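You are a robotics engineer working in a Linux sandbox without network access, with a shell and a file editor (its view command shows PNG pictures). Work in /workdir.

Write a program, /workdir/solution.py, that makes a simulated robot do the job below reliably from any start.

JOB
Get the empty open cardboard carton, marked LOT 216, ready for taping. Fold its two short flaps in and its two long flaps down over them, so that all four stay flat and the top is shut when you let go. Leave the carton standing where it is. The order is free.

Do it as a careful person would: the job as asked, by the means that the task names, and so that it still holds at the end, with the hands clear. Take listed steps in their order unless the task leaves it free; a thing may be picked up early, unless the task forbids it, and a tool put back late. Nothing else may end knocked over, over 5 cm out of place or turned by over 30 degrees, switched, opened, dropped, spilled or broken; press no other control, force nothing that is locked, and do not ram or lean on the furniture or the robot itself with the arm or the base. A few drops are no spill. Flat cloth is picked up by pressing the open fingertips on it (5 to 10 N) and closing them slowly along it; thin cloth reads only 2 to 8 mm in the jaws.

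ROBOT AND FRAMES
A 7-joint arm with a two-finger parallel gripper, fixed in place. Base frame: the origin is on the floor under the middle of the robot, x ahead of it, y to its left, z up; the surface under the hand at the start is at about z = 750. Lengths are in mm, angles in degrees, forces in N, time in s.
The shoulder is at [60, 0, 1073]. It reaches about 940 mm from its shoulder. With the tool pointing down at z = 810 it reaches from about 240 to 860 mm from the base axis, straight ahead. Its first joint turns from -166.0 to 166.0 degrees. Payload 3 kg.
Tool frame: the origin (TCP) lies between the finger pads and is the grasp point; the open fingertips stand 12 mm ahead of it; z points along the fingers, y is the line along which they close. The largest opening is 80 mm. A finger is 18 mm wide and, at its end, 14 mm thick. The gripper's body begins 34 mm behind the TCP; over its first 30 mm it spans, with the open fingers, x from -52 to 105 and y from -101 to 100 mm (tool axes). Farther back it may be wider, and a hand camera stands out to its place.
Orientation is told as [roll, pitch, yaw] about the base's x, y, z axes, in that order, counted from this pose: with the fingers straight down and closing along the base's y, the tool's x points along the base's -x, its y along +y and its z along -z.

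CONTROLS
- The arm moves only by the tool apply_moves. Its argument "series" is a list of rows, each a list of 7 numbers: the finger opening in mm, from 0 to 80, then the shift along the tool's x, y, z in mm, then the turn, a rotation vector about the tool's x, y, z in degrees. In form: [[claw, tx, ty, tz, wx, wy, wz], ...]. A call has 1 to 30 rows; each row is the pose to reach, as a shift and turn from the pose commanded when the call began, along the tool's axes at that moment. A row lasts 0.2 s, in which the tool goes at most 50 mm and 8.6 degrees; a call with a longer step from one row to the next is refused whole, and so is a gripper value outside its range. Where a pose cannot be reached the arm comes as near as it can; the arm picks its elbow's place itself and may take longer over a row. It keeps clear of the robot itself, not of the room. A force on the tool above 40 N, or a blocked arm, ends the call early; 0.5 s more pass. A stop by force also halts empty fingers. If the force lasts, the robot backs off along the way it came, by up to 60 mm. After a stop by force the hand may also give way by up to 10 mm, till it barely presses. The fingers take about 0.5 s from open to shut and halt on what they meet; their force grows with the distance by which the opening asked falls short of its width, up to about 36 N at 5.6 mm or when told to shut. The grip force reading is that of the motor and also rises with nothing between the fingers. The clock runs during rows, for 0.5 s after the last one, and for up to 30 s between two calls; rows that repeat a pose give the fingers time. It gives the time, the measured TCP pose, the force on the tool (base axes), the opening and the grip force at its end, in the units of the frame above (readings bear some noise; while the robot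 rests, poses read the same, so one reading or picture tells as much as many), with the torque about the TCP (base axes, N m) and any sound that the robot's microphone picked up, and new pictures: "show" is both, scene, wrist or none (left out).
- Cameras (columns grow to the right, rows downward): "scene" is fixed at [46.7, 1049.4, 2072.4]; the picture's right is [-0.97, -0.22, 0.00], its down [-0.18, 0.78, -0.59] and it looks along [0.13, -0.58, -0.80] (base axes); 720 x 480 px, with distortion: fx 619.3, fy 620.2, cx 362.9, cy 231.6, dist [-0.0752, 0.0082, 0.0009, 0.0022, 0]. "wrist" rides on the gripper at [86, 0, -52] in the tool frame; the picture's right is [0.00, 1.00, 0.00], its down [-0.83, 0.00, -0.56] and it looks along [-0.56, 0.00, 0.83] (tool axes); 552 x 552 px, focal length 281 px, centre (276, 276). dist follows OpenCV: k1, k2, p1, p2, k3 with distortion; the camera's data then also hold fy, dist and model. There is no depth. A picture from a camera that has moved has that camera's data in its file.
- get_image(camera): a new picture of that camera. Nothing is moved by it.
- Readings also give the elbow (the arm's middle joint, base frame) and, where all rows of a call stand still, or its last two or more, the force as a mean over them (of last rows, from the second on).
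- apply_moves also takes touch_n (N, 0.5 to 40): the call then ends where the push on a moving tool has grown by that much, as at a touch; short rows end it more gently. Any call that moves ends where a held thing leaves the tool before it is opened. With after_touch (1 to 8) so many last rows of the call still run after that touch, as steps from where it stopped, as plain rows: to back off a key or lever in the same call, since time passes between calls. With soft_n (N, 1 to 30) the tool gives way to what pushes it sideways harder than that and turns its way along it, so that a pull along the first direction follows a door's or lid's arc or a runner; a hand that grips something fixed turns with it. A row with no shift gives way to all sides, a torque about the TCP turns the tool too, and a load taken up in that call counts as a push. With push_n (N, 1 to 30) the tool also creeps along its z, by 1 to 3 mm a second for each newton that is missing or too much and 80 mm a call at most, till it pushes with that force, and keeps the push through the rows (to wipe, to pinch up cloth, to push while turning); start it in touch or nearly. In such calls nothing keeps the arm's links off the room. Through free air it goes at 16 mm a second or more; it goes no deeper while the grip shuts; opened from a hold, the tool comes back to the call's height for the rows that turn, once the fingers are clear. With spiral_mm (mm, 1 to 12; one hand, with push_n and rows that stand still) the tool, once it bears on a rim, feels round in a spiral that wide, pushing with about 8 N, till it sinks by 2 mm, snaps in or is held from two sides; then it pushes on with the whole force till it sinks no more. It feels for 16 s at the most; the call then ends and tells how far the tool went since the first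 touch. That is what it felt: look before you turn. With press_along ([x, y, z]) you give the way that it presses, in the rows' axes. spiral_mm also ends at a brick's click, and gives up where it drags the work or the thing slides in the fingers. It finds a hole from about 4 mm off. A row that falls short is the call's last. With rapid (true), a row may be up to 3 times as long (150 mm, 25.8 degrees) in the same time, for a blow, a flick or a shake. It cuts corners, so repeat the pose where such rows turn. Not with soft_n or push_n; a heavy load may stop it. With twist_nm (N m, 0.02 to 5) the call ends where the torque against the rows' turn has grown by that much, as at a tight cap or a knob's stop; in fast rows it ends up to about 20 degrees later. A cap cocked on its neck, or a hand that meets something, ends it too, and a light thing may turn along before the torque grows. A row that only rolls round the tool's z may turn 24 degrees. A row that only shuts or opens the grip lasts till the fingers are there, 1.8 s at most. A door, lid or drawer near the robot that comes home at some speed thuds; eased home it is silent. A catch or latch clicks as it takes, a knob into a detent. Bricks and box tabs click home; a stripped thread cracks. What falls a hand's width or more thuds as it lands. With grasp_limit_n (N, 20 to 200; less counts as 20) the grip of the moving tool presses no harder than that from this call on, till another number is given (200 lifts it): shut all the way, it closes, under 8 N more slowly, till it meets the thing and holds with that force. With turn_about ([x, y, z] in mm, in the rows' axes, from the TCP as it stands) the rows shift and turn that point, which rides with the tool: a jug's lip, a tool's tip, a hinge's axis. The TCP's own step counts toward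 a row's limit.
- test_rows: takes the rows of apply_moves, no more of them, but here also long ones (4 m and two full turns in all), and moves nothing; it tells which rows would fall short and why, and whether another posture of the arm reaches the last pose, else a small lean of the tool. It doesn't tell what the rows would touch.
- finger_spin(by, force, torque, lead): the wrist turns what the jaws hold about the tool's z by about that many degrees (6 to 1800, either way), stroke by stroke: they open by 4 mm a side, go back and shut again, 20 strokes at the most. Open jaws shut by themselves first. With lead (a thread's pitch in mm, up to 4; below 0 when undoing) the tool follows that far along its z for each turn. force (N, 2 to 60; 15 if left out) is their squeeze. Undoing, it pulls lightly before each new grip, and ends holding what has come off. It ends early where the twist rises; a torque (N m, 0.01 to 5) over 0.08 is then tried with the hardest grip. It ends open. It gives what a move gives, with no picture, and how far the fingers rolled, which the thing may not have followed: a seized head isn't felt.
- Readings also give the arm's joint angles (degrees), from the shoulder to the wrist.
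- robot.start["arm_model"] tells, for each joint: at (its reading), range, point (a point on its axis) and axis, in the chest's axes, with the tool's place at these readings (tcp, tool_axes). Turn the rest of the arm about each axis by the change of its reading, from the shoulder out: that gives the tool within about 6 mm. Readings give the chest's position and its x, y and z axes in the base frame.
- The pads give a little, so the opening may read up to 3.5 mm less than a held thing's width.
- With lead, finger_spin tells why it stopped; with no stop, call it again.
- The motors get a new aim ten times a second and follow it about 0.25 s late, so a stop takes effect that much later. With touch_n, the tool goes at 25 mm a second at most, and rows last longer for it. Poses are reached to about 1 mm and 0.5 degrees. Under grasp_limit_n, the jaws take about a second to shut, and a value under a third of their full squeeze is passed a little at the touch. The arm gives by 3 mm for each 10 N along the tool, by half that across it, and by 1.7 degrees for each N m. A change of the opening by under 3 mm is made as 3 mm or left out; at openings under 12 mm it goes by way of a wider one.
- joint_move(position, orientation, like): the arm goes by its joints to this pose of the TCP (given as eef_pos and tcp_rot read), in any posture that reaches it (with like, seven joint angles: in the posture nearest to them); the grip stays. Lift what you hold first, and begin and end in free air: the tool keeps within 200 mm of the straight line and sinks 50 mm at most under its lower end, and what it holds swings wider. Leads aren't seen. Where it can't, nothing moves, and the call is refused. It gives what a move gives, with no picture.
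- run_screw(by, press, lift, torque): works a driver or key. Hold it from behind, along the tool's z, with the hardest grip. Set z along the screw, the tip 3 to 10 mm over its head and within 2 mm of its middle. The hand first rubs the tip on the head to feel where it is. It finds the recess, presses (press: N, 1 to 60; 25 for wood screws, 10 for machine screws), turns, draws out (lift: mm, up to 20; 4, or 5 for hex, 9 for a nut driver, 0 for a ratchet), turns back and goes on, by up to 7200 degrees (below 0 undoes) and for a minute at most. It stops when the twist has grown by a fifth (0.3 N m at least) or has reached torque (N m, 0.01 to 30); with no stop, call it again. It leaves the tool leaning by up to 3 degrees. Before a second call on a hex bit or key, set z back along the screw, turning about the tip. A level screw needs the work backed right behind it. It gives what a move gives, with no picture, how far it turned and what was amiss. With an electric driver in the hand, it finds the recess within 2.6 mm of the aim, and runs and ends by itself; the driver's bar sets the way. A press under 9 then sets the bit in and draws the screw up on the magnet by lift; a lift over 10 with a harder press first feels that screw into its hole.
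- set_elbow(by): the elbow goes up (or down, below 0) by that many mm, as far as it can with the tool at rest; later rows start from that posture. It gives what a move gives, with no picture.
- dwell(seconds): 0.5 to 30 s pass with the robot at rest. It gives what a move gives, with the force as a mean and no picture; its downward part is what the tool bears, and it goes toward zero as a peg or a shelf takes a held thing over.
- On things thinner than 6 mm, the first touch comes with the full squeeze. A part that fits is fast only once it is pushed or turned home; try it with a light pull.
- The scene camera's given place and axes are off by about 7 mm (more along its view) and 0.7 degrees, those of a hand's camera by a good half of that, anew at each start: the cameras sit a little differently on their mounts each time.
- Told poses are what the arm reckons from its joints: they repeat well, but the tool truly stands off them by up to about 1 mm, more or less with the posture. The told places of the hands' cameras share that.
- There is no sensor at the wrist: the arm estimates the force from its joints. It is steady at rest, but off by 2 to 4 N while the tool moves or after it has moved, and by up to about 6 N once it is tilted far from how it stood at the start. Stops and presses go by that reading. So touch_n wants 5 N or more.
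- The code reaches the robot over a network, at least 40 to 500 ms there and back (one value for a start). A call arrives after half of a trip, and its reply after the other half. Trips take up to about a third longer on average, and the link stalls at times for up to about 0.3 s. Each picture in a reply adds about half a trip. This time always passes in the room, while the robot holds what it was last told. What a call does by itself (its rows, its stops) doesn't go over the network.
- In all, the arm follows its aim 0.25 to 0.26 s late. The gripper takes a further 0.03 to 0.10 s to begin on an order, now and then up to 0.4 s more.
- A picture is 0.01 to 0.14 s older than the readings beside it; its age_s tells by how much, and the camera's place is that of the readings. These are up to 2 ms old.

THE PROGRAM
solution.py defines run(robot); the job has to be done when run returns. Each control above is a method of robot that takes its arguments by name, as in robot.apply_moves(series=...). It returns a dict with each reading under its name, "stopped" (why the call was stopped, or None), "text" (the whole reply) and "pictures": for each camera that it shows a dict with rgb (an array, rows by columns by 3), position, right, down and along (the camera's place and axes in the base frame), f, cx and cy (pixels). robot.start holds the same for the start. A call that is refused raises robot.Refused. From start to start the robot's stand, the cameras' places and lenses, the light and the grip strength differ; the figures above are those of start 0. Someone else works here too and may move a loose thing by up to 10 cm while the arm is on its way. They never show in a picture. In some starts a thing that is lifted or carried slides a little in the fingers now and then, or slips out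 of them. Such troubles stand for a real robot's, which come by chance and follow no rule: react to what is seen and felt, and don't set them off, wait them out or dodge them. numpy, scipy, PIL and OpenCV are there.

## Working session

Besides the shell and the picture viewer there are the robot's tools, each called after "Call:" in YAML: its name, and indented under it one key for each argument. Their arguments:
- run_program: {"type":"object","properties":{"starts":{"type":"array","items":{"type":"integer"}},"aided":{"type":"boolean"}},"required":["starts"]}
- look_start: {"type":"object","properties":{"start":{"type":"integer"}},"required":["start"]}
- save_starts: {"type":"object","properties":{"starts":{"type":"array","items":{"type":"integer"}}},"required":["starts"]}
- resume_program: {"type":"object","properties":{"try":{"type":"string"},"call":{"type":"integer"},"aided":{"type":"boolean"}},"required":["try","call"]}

Start 0 reads:
clock: 0.0
eef_pos: [428.1, 228.4, 1328.3]
tcp_rot: [0.0, 0.0, 0.0]
contact_force: [0.0, 0.0, 0.0]
torque: [0.0, 0.0, 0.0]
grip_width: 80.2
finger_force: 0.0
joint angles: [27.2, -18.7, 3.5, 100.5, 1.1, 98.2, 30.7]
elbow: [37.0, -6.0, 1399.1]
chest position: [-0.0, -0.0, 1073.0]
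chest axes: [[1.0, 0.0, 0.0], [0.0, 1.0, 0.0], [0.0, 0.0, 1.0]]
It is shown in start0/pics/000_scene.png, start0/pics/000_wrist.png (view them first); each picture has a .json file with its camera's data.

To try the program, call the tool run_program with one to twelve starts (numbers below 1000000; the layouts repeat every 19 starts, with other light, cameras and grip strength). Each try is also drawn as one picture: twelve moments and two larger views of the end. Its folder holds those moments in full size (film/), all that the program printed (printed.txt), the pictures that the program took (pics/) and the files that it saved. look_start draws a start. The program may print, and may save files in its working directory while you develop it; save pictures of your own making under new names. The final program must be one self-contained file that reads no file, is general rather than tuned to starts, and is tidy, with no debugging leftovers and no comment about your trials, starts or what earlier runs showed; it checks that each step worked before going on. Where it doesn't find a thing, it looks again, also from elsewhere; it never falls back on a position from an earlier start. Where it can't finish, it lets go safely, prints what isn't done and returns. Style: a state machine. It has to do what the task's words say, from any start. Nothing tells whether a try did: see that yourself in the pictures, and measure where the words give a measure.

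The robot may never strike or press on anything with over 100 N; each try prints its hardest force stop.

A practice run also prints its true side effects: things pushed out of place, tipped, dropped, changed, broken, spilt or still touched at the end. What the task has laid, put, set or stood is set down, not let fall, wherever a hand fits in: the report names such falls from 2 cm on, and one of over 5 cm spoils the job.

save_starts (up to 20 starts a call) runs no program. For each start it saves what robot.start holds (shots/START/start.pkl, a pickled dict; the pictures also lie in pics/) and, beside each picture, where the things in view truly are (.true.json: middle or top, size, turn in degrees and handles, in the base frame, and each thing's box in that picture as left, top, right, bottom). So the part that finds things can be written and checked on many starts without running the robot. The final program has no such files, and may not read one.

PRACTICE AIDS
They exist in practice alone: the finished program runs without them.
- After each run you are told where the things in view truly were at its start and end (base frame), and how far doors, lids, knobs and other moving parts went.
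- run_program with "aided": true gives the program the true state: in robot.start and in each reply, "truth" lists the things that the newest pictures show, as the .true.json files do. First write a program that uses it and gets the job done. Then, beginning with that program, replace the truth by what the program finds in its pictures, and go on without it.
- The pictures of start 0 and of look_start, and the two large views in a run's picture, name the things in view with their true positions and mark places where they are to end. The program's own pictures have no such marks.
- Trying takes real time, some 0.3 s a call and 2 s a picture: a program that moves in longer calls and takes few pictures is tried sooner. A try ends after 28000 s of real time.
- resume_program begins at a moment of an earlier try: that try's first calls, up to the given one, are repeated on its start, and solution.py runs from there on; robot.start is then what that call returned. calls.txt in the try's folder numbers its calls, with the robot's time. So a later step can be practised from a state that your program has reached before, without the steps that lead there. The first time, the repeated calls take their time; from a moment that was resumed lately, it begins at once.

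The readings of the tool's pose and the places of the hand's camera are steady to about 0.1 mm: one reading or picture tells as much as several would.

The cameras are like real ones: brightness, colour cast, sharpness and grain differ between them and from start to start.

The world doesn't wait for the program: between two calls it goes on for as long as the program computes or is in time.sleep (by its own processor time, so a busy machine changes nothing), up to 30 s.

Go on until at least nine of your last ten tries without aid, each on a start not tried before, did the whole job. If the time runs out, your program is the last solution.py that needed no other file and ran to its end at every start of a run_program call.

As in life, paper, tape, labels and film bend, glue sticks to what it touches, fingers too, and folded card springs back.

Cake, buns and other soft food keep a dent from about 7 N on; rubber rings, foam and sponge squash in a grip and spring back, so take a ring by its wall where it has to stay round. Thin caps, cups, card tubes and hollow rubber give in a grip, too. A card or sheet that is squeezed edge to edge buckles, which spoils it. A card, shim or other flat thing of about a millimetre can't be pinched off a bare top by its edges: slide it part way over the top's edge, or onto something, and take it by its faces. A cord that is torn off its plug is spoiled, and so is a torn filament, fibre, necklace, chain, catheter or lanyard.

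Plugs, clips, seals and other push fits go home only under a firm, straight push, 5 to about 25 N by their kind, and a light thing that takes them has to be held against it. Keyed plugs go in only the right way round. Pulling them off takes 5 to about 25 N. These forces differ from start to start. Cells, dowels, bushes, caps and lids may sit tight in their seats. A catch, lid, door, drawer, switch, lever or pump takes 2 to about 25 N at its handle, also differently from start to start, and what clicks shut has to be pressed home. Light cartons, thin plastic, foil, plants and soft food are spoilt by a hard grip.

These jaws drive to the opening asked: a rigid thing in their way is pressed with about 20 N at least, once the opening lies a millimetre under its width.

```bash
cd /workdir; ls -laR . | head -50; cat start0/pics/*.json; nproc; free -g; python3 -c "import numpy, scipy, cv2, PIL; print(numpy.__version__, scipy.__version__, cv2.__version__, PIL.__version__)"; python3 --version
```

```text
.:
total 16
drwxr-xr-x  4 agent agent 4096 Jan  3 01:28 .
drwxr-xr-x 22 root  root  4096 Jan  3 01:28 ..
drwxr-xr-x  2 agent agent 4096 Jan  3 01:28 pics
drwxr-xr-x  3 agent agent 4096 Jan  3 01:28 start0

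./pics:
total 8
drwxr-xr-x 2 agent agent 4096 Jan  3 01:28 .
drwxr-xr-x 4 agent agent 4096 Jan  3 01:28 ..

./start0:
total 12
drwxr-xr-x 3 agent agent 4096 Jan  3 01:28 .
drwxr-xr-x 4 agent agent 4096 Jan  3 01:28 ..
drwxr-xr-x 2 agent agent 4096 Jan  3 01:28 pics

./start0/pics:
total 932
drwxr-xr-x 2 agent agent   4096 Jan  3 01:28 .
drwxr-xr-x 3 agent agent   4096 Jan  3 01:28 ..
-rw-r--r-- 1 agent agent    275 Jan  1  1970 000_scene.json
-rw-r--r-- 1 agent agent 475587 Jan  1  1970 000_scene.png
-rw-r--r-- 1 agent agent    194 Jan  1  1970 000_wrist.json
-rw-r--r-- 1 agent agent 456039 Jan  1  1970 000_wrist.png
{"position": [46.7, 1049.4, 2072.4], "right": [-0.9746, -0.2241, 0.0], "down": [-0.1802, 0.7836, -0.5945], "along": [0.1332, -0.5794, -0.8041], "f": 619.3, "cx": 362.9, "cy": 231.6, "fy": 620.2, "dist": [-0.0752, 0.0082, 0.0009, 0.0022, 0], "model": "radial", "age_s": 0.029}{"position": [341.3, 228.5, 1379.4], "right": [0.0004, 1.0, -0.0003], "down": [0.8269, -0.0002, 0.5623], "along": [0.5623, -0.0004, -0.8269], "f": 281.2, "cx": 276.0, "cy": 276.0, "age_s": 0.04}2
               total        used        free      shared  buff/cache   available
Mem:               3           0           3           0           0           3
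Swap:              0           0           0
2.3.5 1.16.1 4.12.0 12.3.0
Python 3.13.15
```

View /workdir/start0/pics/000_scene.png

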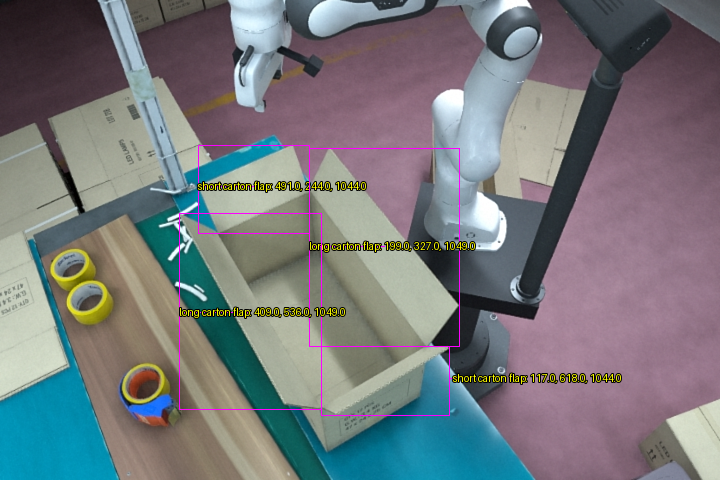

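View /workdir/start0/pics/000_wrist.png

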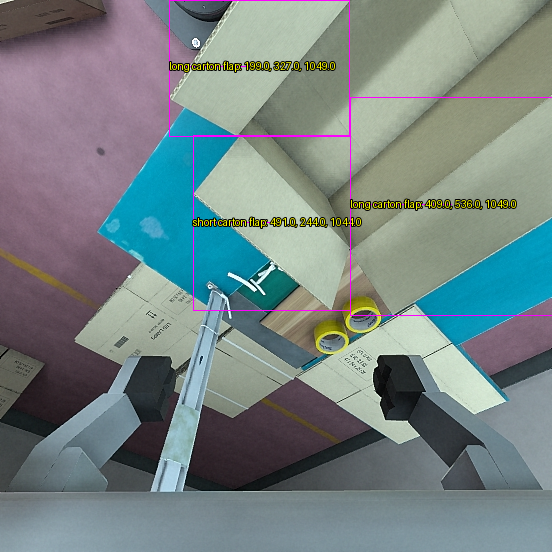

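Call:
save_starts:
  starts: [0,1,2,3,4,5,6,7,8,9,10,11,12,13,14,15,16,17,18]

```text
shots/0: start.pkl, pics/000_scene.true.json, pics/000_wrist.true.json
shots/1: start.pkl, pics/000_scene.true.json, pics/000_wrist.true.json
shots/2: start.pkl, pics/000_scene.true.json, pics/000_wrist.true.json
shots/3: start.pkl, pics/000_scene.true.json, pics/000_wrist.true.json
shots/4: start.pkl, pics/000_scene.true.json, pics/000_wrist.true.json
shots/5: start.pkl, pics/000_scene.true.json, pics/000_wrist.true.json
shots/6: start.pkl, pics/000_scene.true.json, pics/000_wrist.true.json
shots/7: start.pkl, pics/000_scene.true.json, pics/000_wrist.true.json
shots/8: start.pkl, pics/000_scene.true.json, pics/000_wrist.true.json
shots/9: start.pkl, pics/000_scene.true.json, pics/000_wrist.true.json
shots/10: start.pkl, pics/000_scene.true.json, pics/000_wrist.true.json
shots/11: start.pkl, pics/000_scene.true.json, pics/000_wrist.true.json
shots/12: start.pkl, pics/000_scene.true.json, pics/000_wrist.true.json
shots/13: start.pkl, pics/000_scene.true.json, pics/000_wrist.true.json
shots/14: start.pkl, pics/000_scene.true.json, pics/000_wrist.true.json
shots/15: start.pkl, pics/000_scene.true.json, pics/000_wrist.true.json
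shots/16: start.pkl, pics/000_scene.true.json, pics/000_wrist.true.json
shots/17: start.pkl, pics/000_scene.true.json, pics/000_wrist.true.json
shots/18: start.pkl, pics/000_scene.true.json, pics/000_wrist.true.json
```

```bash
cd /workdir; ls -R shots/0; cat shots/0/pics/*.true.json; python3 -c "
import pickle
d=pickle.load(open('shots/0/start.pkl','rb'))
for k,v in d.items():
    if k=='pictures':
        for c,p in v.items():
            print(c,{a:(b if a!='rgb' else b.shape) for a,b in p.items()})
    else: print(k,v)
"
```

```text
shots/0:
pics
start.pkl

shots/0/pics:
000_scene.json
000_scene.png
000_scene.true.json
000_wrist.json
000_wrist.png
000_wrist.true.json
{"time_s": 0.0, "things": [{"name": "short carton flap", "centre": [117.0, 618.0, 1044.0], "handles": [[99.0, 636.0, 1089.0]], "moves": "turns", "axis": [-0.71, -0.71, 0.0], "pivot": [138.0, 598.0, 994.0], "now": 120.1, "shut_open": [0.0, 120.0], "box": [321, 346, 449, 415]}, {"name": "short carton flap", "centre": [491.0, 244.0, 1044.0], "handles": [[509.0, 226.0, 1089.0]], "moves": "turns", "axis": [0.71, 0.71, 0.0], "pivot": [470.0, 265.0, 994.0], "now": 120.1, "shut_open": [0.0, 120.0], "box": [198, 145, 309, 233]}, {"name": "long carton flap", "centre": [199.0, 327.0, 1049.0], "handles": [[181.0, 308.0, 1094.0]], "moves": "turns", "axis": [0.71, -0.71, 0.0], "pivot": [220.0, 348.0, 998.0], "now": 120.1, "shut_open": [0.0, 120.0], "box": [309, 148, 459, 346]}, {"name": "long carton flap", "centre": [409.0, 536.0, 1049.0], "handles": [[427.0, 555.0, 1094.0]], "moves": "turns", "axis": [-0.71, 0.71, 0.0], "pivot": [388.0, 515.0, 998.0], "now": 120.1, "shut_open": [0.0, 120.0], "box": [179, 213, 321, 409]}]}{"time_s": 0.0, "things": [{"name": "short carton flap", "centre": [117.0, 618.0, 1044.0], "handles":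 [[99.0, 636.0, 1089.0]], "moves": "turns", "axis": [-0.71, -0.71, 0.0], "pivot": [138.0, 598.0, 994.0], "now": 120.1, "shut_open": [0.0, 120.0]}, {"name": "short carton flap", "centre": [491.0, 244.0, 1044.0], "handles": [[509.0, 226.0, 1089.0]], "moves": "turns", "axis": [0.71, 0.71, 0.0], "pivot": [470.0, 265.0, 994.0], "now": 120.1, "shut_open": [0.0, 120.0], "box": [193, 135, 350, 310]}, {"name": "long carton flap", "centre": [199.0, 327.0, 1049.0], "handles": [[181.0, 308.0, 1094.0]], "moves": "turns", "axis": [0.71, -0.71, 0.0], "pivot": [220.0, 348.0, 998.0], "now": 120.1, "shut_open": [0.0, 120.0], "box": [169, 0, 349, 136]}, {"name": "long carton flap", "centre": [409.0, 536.0, 1049.0], "handles": [[427.0, 555.0, 1094.0]], "moves": "turns", "axis": [-0.71, 0.71, 0.0], "pivot": [388.0, 515.0, 998.0], "now": 120.1, "shut_open": [0.0, 120.0], "box": [350, 97, 552, 315]}]}stopped None
text clock: 0.0
eef_pos: [428.1, 228.4, 1328.3]
tcp_rot: [0.0, 0.0, 0.0]
contact_force: [0.0, 0.0, 0.0]
torque: [0.0, 0.0, 0.0]
grip_width: 80.2
finger_force: 0.0
joint angles: [27.2, -18.7, 3.5, 100.5, 1.1, 98.2, 30.7]
elbow: [37.0, -6.0, 1399.1]
chest position: [-0.0, -0.0, 1073.0]
chest axes: [[1.0, 0.0, 0.0], [0.0, 1.0, 0.0], [0.0, 0.0, 1.0]]
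clock 0.0
eef_pos [428.1, 228.4, 1328.3]
tcp_rot [0.0, 0.0, 0.0]
contact_force [0.0, 0.0, 0.0]
torque [0.0, 0.0, 0.0]
grip_width 80.2
finger_force 0.0
joint angles [27.2, -18.7, 3.5, 100.5, 1.1, 98.2, 30.7]
elbow [37.0, -6.0, 1399.1]
chest position [-0.0, -0.0, 1073.0]
chest axes [[1.0, 0.0, 0.0], [0.0, 1.0, 0.0], [0.0, 0.0, 1.0]]
scene {'position': array([  46.7, 1049.4, 2072.4]), 'right': array([-0.9746, -0.2241,  0.    ]), 'down': array([-0.1802,  0.7836, -0.5945]), 'along': array([ 0.1332, -0.5794, -0.8041]), 'f': 619.3, 'cx': 362.9, 'cy': 231.6, 'fy': 620.2, 'dist': array([-0.0752,  0.0082,  0.0009,  0.0022,  0.    ]), 'model': 'radial', 'age_s': 0.029, 'rgb': (480, 720, 3)}
wrist {'position': array([ 341.3,  228.5, 1379.4]), 'right': array([ 4.e-04,  1.e+00, -3.e-04]), 'down': array([ 8.269e-01, -2.000e-04,  5.623e-01]), 'along': array([ 5.623e-01, -4.000e-04, -8.269e-01]), 'f': 281.2, 'cx': 276.0, 'cy': 276.0, 'age_s': 0.04, 'rgb': (552, 552, 3)}
arm_model {'at': [27.24, -18.72, 3.53, 100.45, 1.12, 98.24, 30.73], 'range': [[-164.0, 164.0], [-99.0, 99.0], [-164.0, 164.0], [6.0, 174.0], [-164.0, 164.0], [-33.0, 179.0], [-209.0, 119.0]], 'point': [[60.0, 0.0, 0.0], [60.0, 0.0, 0.0], [-30.2, -46.4, 299.3], [36.9, -6.2, 325.7], [352.5, 183.5, 462.3], [352.5, 183.5, 462.3], [428.1, 228.4, 355.3]], 'axis': [[0.0, 0.0, 1.0], [-0.4578, 0.8891, 0.0], [-0.2853, -0.1469, 0.9471], [-0.5088, 0.8607, -0.0198], [0.8505, 0.506, 0.1432], [-0.5113, 0.8594, -0.0004], [0.0, -0.0005, -1.0]], 'slides': [False, False, False, False, False, False, False], 'tcp': [428.1, 228.4, 255.3], 'tool_axes': [[-1.0, -0.0004, 0.0], [-0.0004, 1.0, -0.0005], [0.0, -0.0005, -1.0]]}
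```

```bash
cd /workdir; python3 -c "
from PIL import Image, ImageDraw
import glob
for name,rng in (('a',range(0,6)),('b',range(6,12)),('c',range(12,19))):
    rng=list(rng)
    W=Image.new('RGB',(720*2,480*((len(rng)+1)//2)))
    for i,s in enumerate(rng):
        im=Image.open(f'shots/{s}/pics/000_scene.png').convert('RGB')
        ImageDraw.Draw(im).text((5,5),str(s),fill=(255,255,0))
        W.paste(im,((i%2)*720,(i//2)*480))
    W.save(f'/tmp/m_{name}.png')
"
```

```text
(no output)
```

View /tmp/m_a.png

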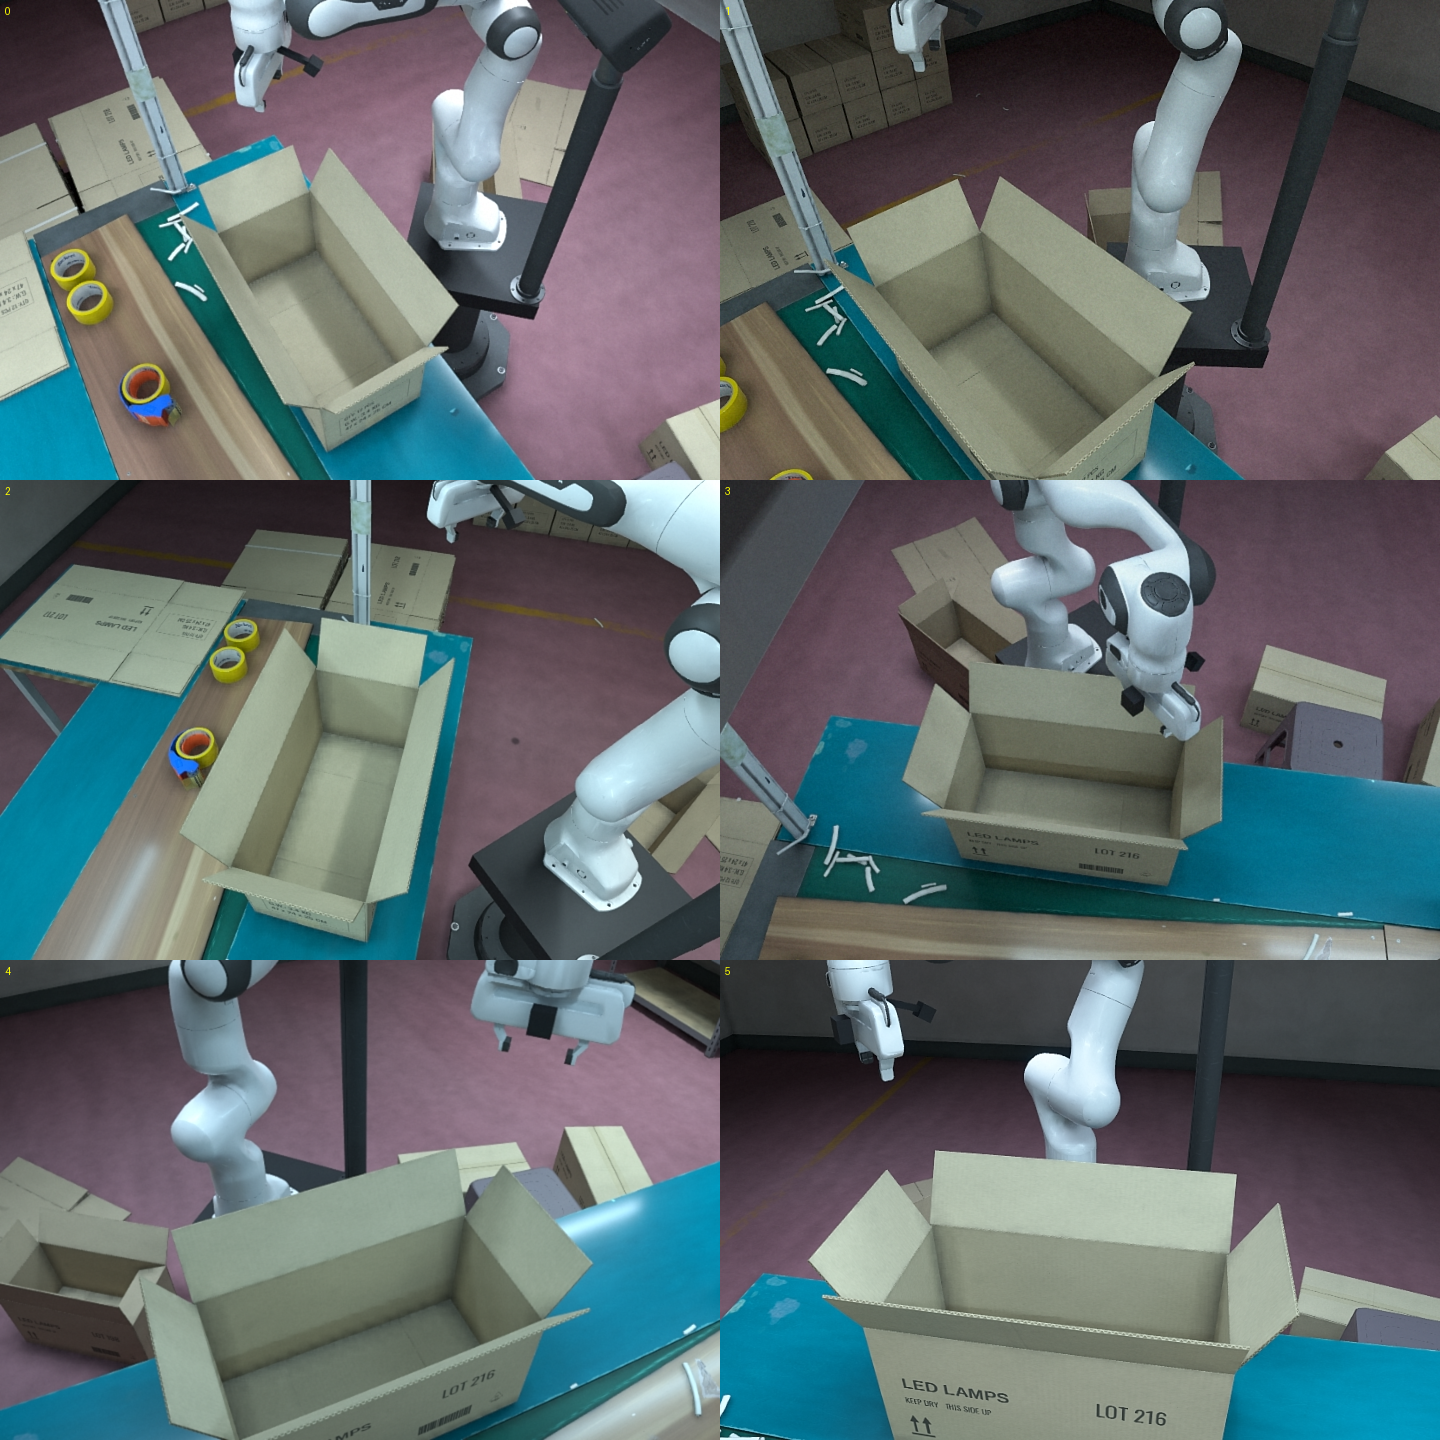

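View /tmp/m_b.png

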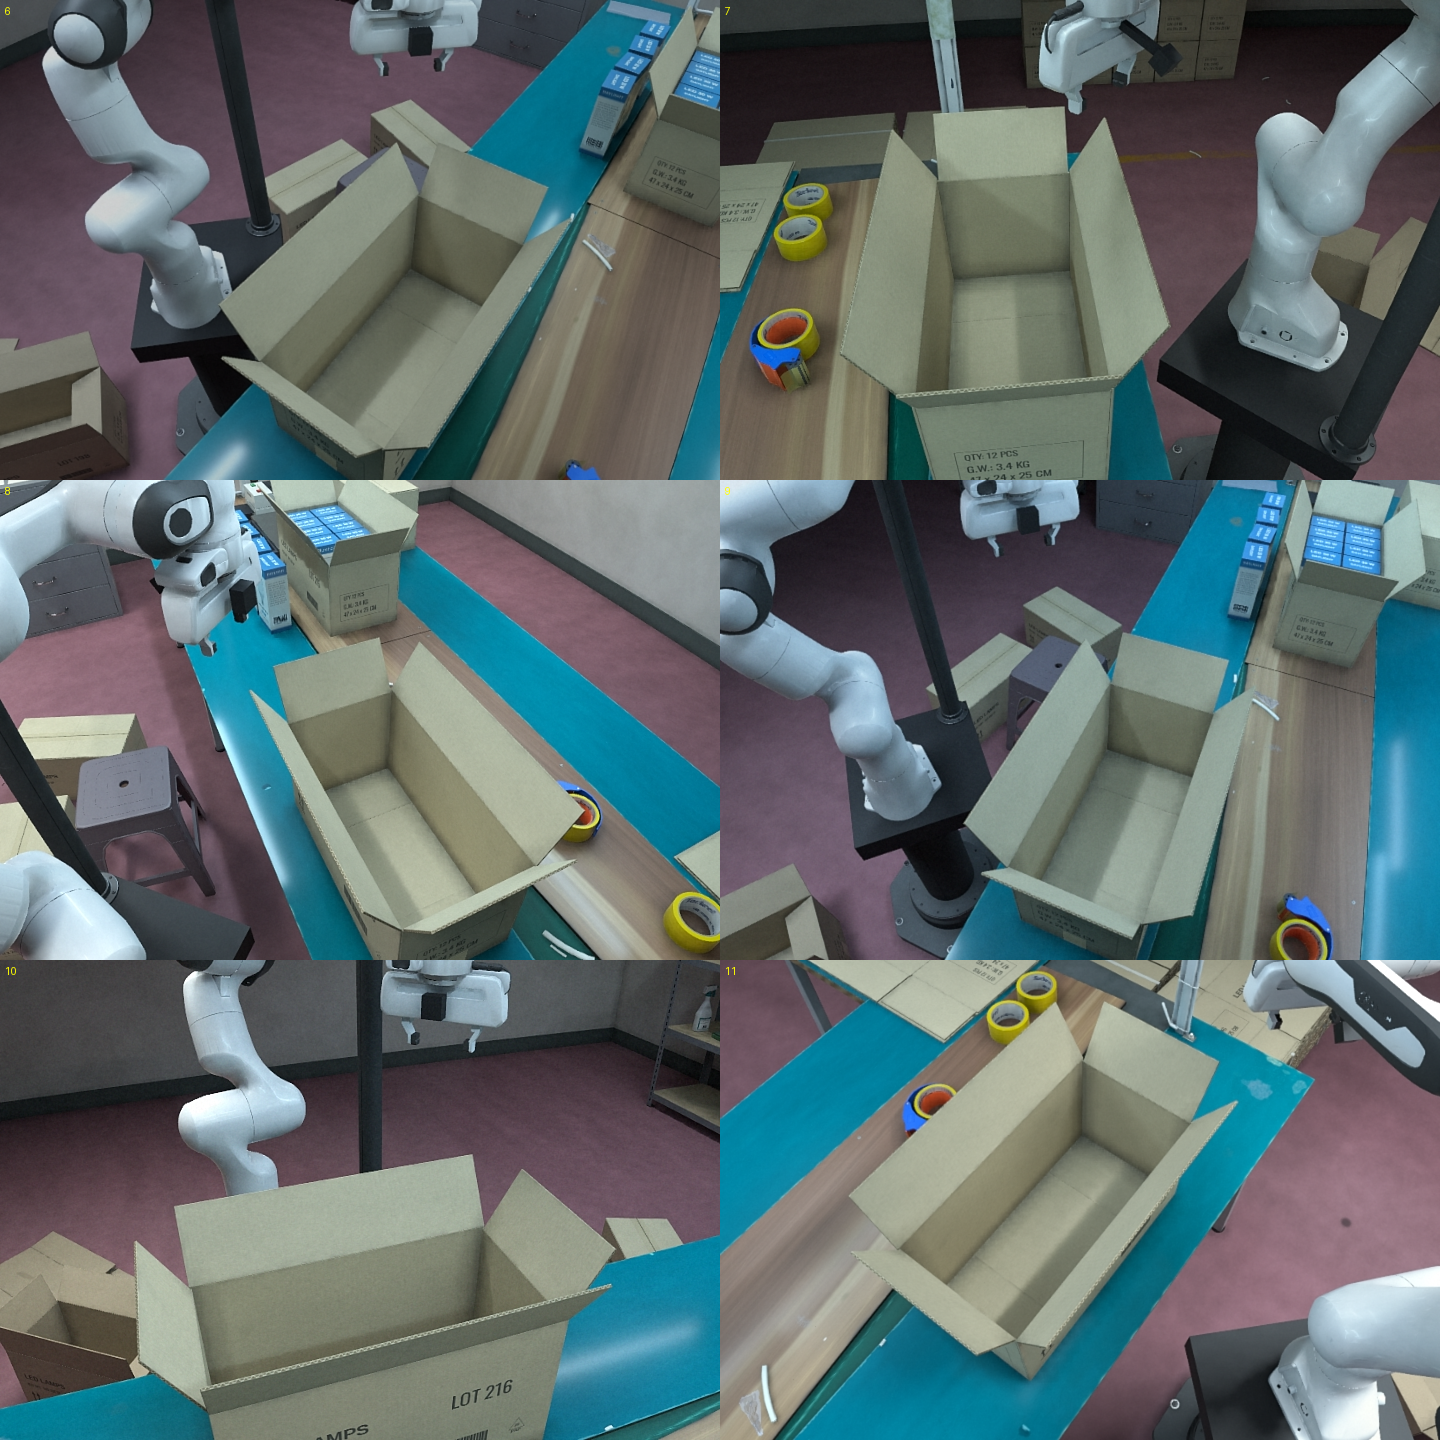

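```bash
cd /workdir; cat > /tmp/tr.py <<'E'
import json,pickle,numpy as np
for s in range(19):
    t=json.load(open(f'shots/{s}/pics/000_scene.true.json'))['things']
    d=pickle.load(open(f'shots/{s}/start.pkl','rb'))
    sh=[x for x in t if x['name'].startswith('short')]; lo=[x for x in t if x['name'].startswith('long')]
    oth=[x['name'] for x in t if 'flap' not in x['name']]
    if len(sh)<2 or len(lo)<2: print(s,'missing',[x['name'] for x in t]); continue
    a,b=[np.array(x['pivot']) for x in sh]; c,e=[np.array(x['pivot']) for x in lo]
    C=(a+b)/2
    print(s,'C',C,'L %.0f W %.0f'%(np.linalg.norm(a-b),np.linalg.norm(c-e)),'zl',c[2],'yaw %.0f'%np.degrees(np.arctan2(*(b-a)[[1,0]])),'r %.0f az %.0f'%(np.hypot(C[0]-60,C[1]),np.degrees(np.arctan2(C[1],C[0]-60))),'half',[round(np.linalg.norm(np.array(x['centre'])-x['pivot'])) for x in t if 'flap' in x['name']],[x['now'] for x in t if 'flap' in x['name']],oth,d['eef_pos'],d['tcp_rot'],d['chest position'],d['arm_model']['point'][0], d['pictures']['scene']['position'])
E
python3 /tmp/tr.py
```

```text
0 C [304.  431.5 994. ] L 470 W 237 zl 998.0 yaw -45 r 496 az 61 half [58, 58, 59, 59] [120.1, 120.1, 120.1, 120.1] [] [428.1, 228.4, 1328.3] [0.0, 0.0, 0.0] [-0.0, -0.0, 1073.0] [60.0, 0.0, 0.0] [  46.7 1049.4 2072.4]
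1 C [339.5 396.  994. ] L 470 W 237 zl 998.0 yaw -45 r 485 az 55 half [58, 58, 59, 59] [120.1, 120.1, 120.1, 120.1] [] [498.5, 62.3, 1331.5] [0.0, 0.0, 0.1] [-0.1, -0.1, 1072.9] [60.0, 0.0, 0.0] [ 190.3  973.6 1690.3]
2 C [374.5 431.5 994. ] L 471 W 236 zl 998.0 yaw -45 r 534 az 54 half [57, 58, 59, 59] [120.1, 120.1, 120.1, 120.1] [] [533.7, 36.8, 1293.7] [-0.1, -0.1, -0.1] [0.1, 0.0, 1073.1] [60.0, 0.0, 0.0] [ -92.8  645.7 1812.1]
3 C [304.  431.5 994. ] L 470 W 237 zl 998.0 yaw -45 r 496 az 61 half [58, 58, 59, 59] [120.1, 120.1, 120.1, 120.1] ['empty carton'] [194.4, 525.1, 1227.3] [0.0, 0.0, 0.0] [0.1, -0.0, 1073.1] [60.0, 0.0, 0.0] [ 653.   947.1 2094.5]
4 C [339.5 396.  994. ] L 470 W 237 zl 998.0 yaw -45 r 485 az 55 half [58, 58, 59, 59] [120.1, 120.1, 120.1, 120.1] [] [35.4, 535.6, 1304.5] [0.0, 0.0, 0.0] [-0.0, 0.2, 1072.9] [60.0, 0.0, 0.0] [ 819.8  583.2 1735.4]
5 C [375.  431.5 994. ] L 470 W 237 zl 998.0 yaw -45 r 534 az 54 half [58, 58, 59, 59] [120.1, 120.1, 120.1, 120.1] [] [459.3, 39.2, 1228.6] [0.0, 0.0, -0.1] [-0.0, 0.1, 1073.0] [60.0, 0.0, 0.0] [ 729.8  999.8 1577.2]
6 C [304.  431.5 994. ] L 470 W 237 zl 998.0 yaw -45 r 496 az 61 half [58, 58, 59, 59] [120.1, 120.1, 120.1, 120.1] [] [52.8, 482.2, 1289.3] [0.0, 0.0, 0.0] [0.2, 0.2, 1073.0] [60.0, 0.0, 0.0] [ 811.2  280.8 1733.4]
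7 C [339.5 396.  994. ] L 470 W 237 zl 998.0 yaw -45 r 485 az 55 half [58, 58, 59, 59] [120.1, 120.1, 120.1, 120.1] ['empty carton'] [273.2, 268.4, 1249.5] [0.0, 0.0, 0.0] [0.0, -0.1, 1073.0] [60.0, 0.0, 0.0] [-152.9  860.8 1604.4]
8 C [374.5 431.5 994. ] L 471 W 236 zl 998.0 yaw -45 r 534 az 54 half [57, 58, 59, 59] [120.1, 120.1, 120.1, 120.1] [] [103.3, 404.9, 1276.2] [0.0, 0.0, 0.0] [0.1, 0.1, 1072.9] [60.0, 0.0, 0.0] [ 521.7 -165.7 1713.8]
9 C [375.  431.5 994. ] L 470 W 237 zl 998.0 yaw -45 r 534 az 54 half [58, 58, 59, 59] [120.1, 120.1, 120.1, 120.1] [] [44.4, 371.0, 1322.9] [0.0, 0.0, 0.0] [-0.0, 0.0, 1073.1] [60.0, 0.0, 0.0] [ 833.1  169.9 1757.7]
10 C [374.5 431.5 994. ] L 471 W 236 zl 998.0 yaw -45 r 534 az 54 half [57, 58, 59, 59] [120.1, 120.1, 120.1, 120.1] [] [31.9, 393.0, 1266.1] [0.0, 0.0, 0.1] [-0.1, 0.1, 1072.9] [60.0, 0.0, 0.0] [ 962.9  717.7 1562.6]
11 C [375.  431.5 994. ] L 470 W 237 zl 998.0 yaw -45 r 534 az 54 half [58, 58, 59, 59] [120.1, 120.1, 120.1, 120.1] [] [456.1, 54.0, 1227.7] [0.0, 0.0, 0.0] [0.0, 0.1, 1072.9] [60.0, 0.0, 0.0] [-114.3  455.9 1836.5]
12 C [375.  431.5 994. ] L 470 W 237 zl 998.0 yaw -45 r 534 az 54 half [58, 58, 59, 59] [120.1, 120.1, 120.1, 120.1] [] [120.1, 523.9, 1331.2] [0.0, 0.0, 0.0] [-0.0, 0.1, 1073.0] [60.0, 0.0, 0.0] [ 881.   578.2 1746.5]
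13 C [375.  431.5 994. ] L 470 W 237 zl 998.0 yaw -45 r 534 az 54 half [58, 58, 59, 59] [120.1, 120.1, 120.1, 120.1] [] [123.2, 418.7, 1240.7] [0.1, 0.0, 0.0] [0.1, 0.1, 1072.8] [60.0, 0.0, 0.0] [ 918.2  376.7 1736.9]
14 C [375.  431.5 994. ] L 470 W 237 zl 998.0 yaw -45 r 534 az 54 half [58, 58, 59, 59] [120.1, 120.1, 120.1, 120.1] [] [107.9, 469.5, 1232.2] [0.0, 0.0, 0.0] [-0.3, 0.0, 1073.1] [60.0, 0.0, 0.0] [ 384.4 -149.5 1756.4]
15 C [374.5 431.5 994. ] L 471 W 236 zl 998.0 yaw -45 r 534 az 54 half [57, 58, 59, 59] [120.1, 120.1, 120.1, 120.1] ['empty carton'] [237.8, 470.1, 1231.1] [0.0, 0.0, 0.0] [-0.0, -0.2, 1072.9] [60.0, 0.0, 0.0] [ 643.3 1044.  1555.6]
16 C [375.  431.5 994. ] L 470 W 237 zl 998.0 yaw -45 r 534 az 54 half [58, 58, 59, 59] [120.1, 120.1, 120.1, 120.1] [] [412.2, 377.9, 1273.8] [0.0, 0.0, 0.0] [-0.1, -0.0, 1073.0] [60.0, 0.0, 0.0] [ -32.7  826.9 1741.2]
17 C [375.  431.5 994. ] L 470 W 237 zl 998.0 yaw -45 r 534 az 54 half [58, 58, 59, 59] [120.1, 120.1, 120.1, 120.1] [] [262.7, 442.0, 1267.5] [0.0, 0.0, 0.0] [0.0, -0.0, 1073.1] [60.0, 0.0, 0.0] [1179.1  973.8 1730.4]
18 C [374.5 431.5 994. ] L 471 W 236 zl 998.0 yaw -45 r 534 az 54 half [57, 58, 59, 59] [120.1, 120.1, 120.1, 120.1] [] [209.2, 354.9, 1254.2] [0.0, 0.0, 0.0] [-0.2, -0.2, 1073.0] [60.0, 0.0, 0.0] [ 772.9  711.2 1779.8]
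```

View /tmp/m_c.png

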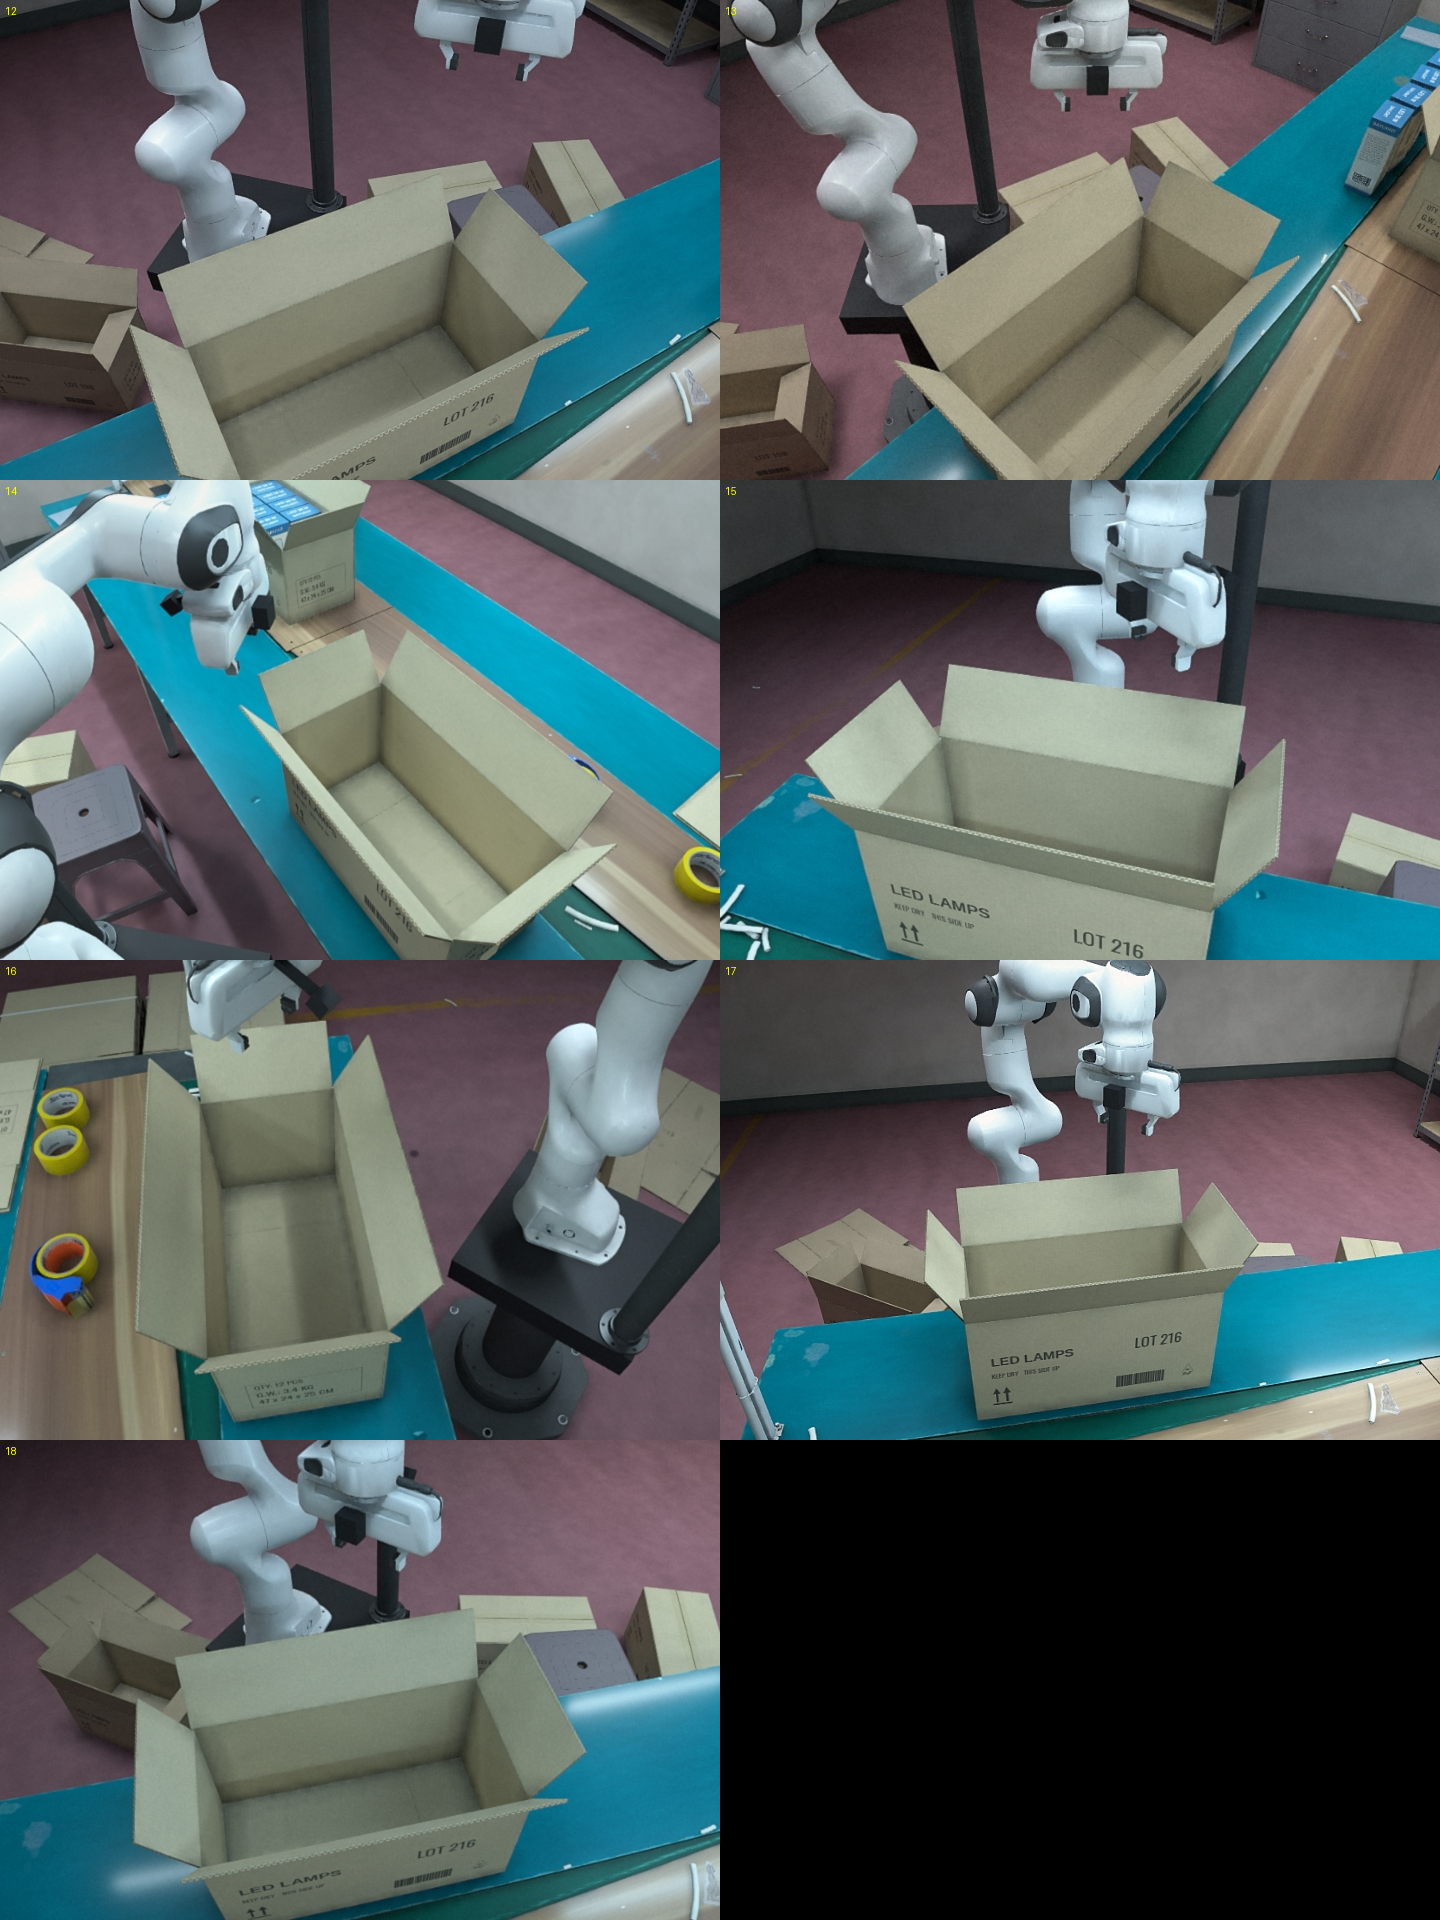

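```bash
cd /workdir; python3 -c "
from PIL import Image, ImageDraw
W=Image.new('RGB',(300*5,300*4))
for s in range(19):
    im=Image.open(f'shots/{s}/pics/000_wrist.png').convert('RGB').resize((300,300))
    ImageDraw.Draw(im).text((5,5),str(s),fill=(255,255,0))
    W.paste(im,((s%5)*300,(s//5)*300))
W.save('/tmp/m_w.png')
"; python3 - <<'E'
import json,pickle
for s in (3,7,15):
    for c in ('scene','wrist'):
        print(s,c,[x for x in json.load(open(f'/workdir/shots/{s}/pics/000_{c}.true.json'))['things'] if 'flap' not in x['name']])
for s in range(19):
    d=pickle.load(open(f'/workdir/shots/{s}/start.pkl','rb'))
    print(s,d['joint angles'],{k:v for k,v in d['pictures']['wrist'].items() if k in('f','dist','cx')},{k:v for k,v in d['pictures']['scene'].items() if k in('f','dist','cx')},d['pictures']['scene']['rgb'].shape)
E
```

```text
3 scene [{'name': 'empty carton', 'centre': [304.0, 431.0, 874.0], 'size': [474.0, 241.0, 248.0], 'yaw': -45.0, 'tilt': 0, 'foot_top_z': [750.0, 998.0], 'box': [223, 232, 466, 406]}]
3 wrist [{'name': 'empty carton', 'centre': [304.0, 431.0, 874.0], 'size': [474.0, 241.0, 248.0], 'yaw': -45.0, 'tilt': 0, 'foot_top_z': [750.0, 998.0], 'box': [20, 0, 425, 396]}]
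7 scene [{'name': 'empty carton', 'centre': [339.0, 396.0, 874.0], 'size': [474.0, 241.0, 248.0], 'yaw': -45.0, 'tilt': 0, 'foot_top_z': [750.0, 998.0], 'box': [191, 170, 394, 490]}]
7 wrist [{'name': 'empty carton', 'centre': [339.0, 396.0, 874.0], 'size': [474.0, 241.0, 248.0], 'yaw': -45.0, 'tilt': 0, 'foot_top_z': [750.0, 998.0], 'box': [190, 0, 552, 371]}]
15 scene [{'name': 'empty carton', 'centre': [375.0, 431.0, 874.0], 'size': [474.0, 241.0, 248.0], 'yaw': -45.0, 'tilt': 0, 'foot_top_z': [750.0, 998.0], 'box': [134, 256, 512, 490]}]
15 wrist [{'name': 'empty carton', 'centre': [375.0, 431.0, 874.0], 'size': [474.0, 241.0, 248.0], 'yaw': -45.0, 'tilt': 0, 'foot_top_z': [750.0, 998.0], 'box': [81, 47, 463, 405]}]
0 [27.2, -18.7, 3.5, 100.5, 1.1, 98.2, 30.7] {'f': 281.2, 'cx': 276.0} {'f': 619.3, 'cx': 362.9, 'dist': array([-0.0752,  0.0082,  0.0009,  0.0022,  0.    ])} (480, 720, 3)
1 [2.9, -16.9, 4.1, 98.3, 1.2, 98.6, 6.9] {'f': 281.2, 'cx': 276.0} {'f': 539.3, 'cx': 362.9, 'dist': array([-0.0752,  0.0082,  0.0009,  0.0022,  0.    ])} (480, 720, 3)
2 [3.5, -13.3, 0.8, 100.5, 0.1, 92.7, 4.5] {'f': 281.2, 'cx': 276.0} {'f': 499.1, 'cx': 362.9, 'dist': array([-0.0752,  0.0082,  0.0009,  0.0022,  0.    ])} (480, 720, 3)
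3 [73.1, -3.5, 2.4, 99.6, 0.1, 83.9, 75.5] {'f': 281.2, 'cx': 276.0} {'f': 619.3, 'cx': 362.9, 'dist': array([-0.0752,  0.0082,  0.0009,  0.0022,  0.    ])} (480, 720, 3)
4 [86.8, -1.4, 5.7, 85.6, 0.1, 95.8, 92.5] {'f': 281.2, 'cx': 276.0} {'f': 607.2, 'cx': 362.9, 'dist': array([-0.0752,  0.0082,  0.0009,  0.0022,  0.    ])} (480, 720, 3)
5 [0.7, -28.3, 3.8, 123.8, 1.8, 84.5, 3.9] {'f': 281.2, 'cx': 276.0} {'f': 619.3, 'cx': 362.9, 'dist': array([-0.0752,  0.0082,  0.0009,  0.0022,  0.    ])} (480, 720, 3)
6 [48.8, -15.5, 35.1, 99.9, 8.9, 92.9, 83.3] {'f': 281.2, 'cx': 276.0} {'f': 530.1, 'cx': 362.9, 'dist': array([-0.0752,  0.0082,  0.0009,  0.0022,  0.    ])} (480, 720, 3)
7 [44.2, -38.1, 5.0, 127.8, 3.1, 90.3, 48.1] {'f': 281.2, 'cx': 276.0} {'f': 619.3, 'cx': 362.9, 'dist': array([-0.0752,  0.0082,  0.0009,  0.0022,  0.    ])} (480, 720, 3)
8 [72.9, -26.1, 8.2, 114.7, 3.6, 91.2, 80.3] {'f': 281.2, 'cx': 276.0} {'f': 538.2, 'cx': 362.9, 'dist': array([-0.0752,  0.0082,  0.0009,  0.0022,  0.    ])} (480, 720, 3)
9 [92.1, -29.4, 0.2, 110.5, 0.1, 98.9, 92.3] {'f': 281.2, 'cx': 276.0} {'f': 498.7, 'cx': 362.9, 'dist': array([-0.0752,  0.0082,  0.0009,  0.0022,  0.    ])} (480, 720, 3)
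10 [56.1, -33.1, 26.7, 117.9, 14.2, 92.3, 79.5] {'f': 281.2, 'cx': 276.0} {'f': 619.3, 'cx': 362.9, 'dist': array([-0.0752,  0.0082,  0.0009,  0.0022,  0.    ])} (480, 720, 3)
11 [2.7, -28.6, 3.9, 124.1, 1.9, 84.4, 5.9] {'f': 281.2, 'cx': 276.0} {'f': 612.0, 'cx': 362.9, 'dist': array([-0.0752,  0.0082,  0.0009,  0.0022,  0.    ])} (480, 720, 3)
12 [80.9, -1.3, 2.5, 81.4, 0.1, 99.9, 83.4] {'f': 281.2, 'cx': 276.0} {'f': 619.3, 'cx': 362.9, 'dist': array([-0.0752,  0.0082,  0.0009,  0.0022,  0.    ])} (480, 720, 3)
13 [75.2, -24.3, 4.9, 118.6, 2.1, 85.5, 79.5] {'f': 281.2, 'cx': 276.0} {'f': 572.8, 'cx': 362.9, 'dist': array([-0.0752,  0.0082,  0.0009,  0.0022,  0.    ])} (480, 720, 3)
14 [68.0, -16.4, 13.8, 112.1, 3.9, 83.8, 80.8] {'f': 281.2, 'cx': 276.0} {'f': 558.2, 'cx': 362.9, 'dist': array([-0.0752,  0.0082,  0.0009,  0.0022,  0.    ])} (480, 720, 3)
15 [67.6, -10.5, 1.5, 106.8, 0.3, 83.6, 69.0] {'f': 281.2, 'cx': 276.0} {'f': 619.3, 'cx': 362.9, 'dist': array([-0.0752,  0.0082,  0.0009,  0.0022,  0.    ])} (480, 720, 3)
16 [46.4, -6.7, 0.5, 96.4, 0.0, 90.3, 47.0] {'f': 281.2, 'cx': 276.0} {'f': 619.3, 'cx': 362.9, 'dist': array([-0.0752,  0.0082,  0.0009,  0.0022,  0.    ])} (480, 720, 3)
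17 [64.6, -12.4, 0.6, 103.5, 0.1, 88.9, 65.3] {'f': 281.2, 'cx': 276.0} {'f': 619.3, 'cx': 362.9, 'dist': array([-0.0752,  0.0082,  0.0009,  0.0022,  0.    ])} (480, 720, 3)
18 [62.3, -30.4, 3.5, 121.6, 1.8, 88.8, 65.3] {'f': 281.2, 'cx': 276.0} {'f': 613.3, 'cx': 362.9, 'dist': array([-0.0752,  0.0082,  0.0009,  0.0022,  0.    ])} (480, 720, 3)
```

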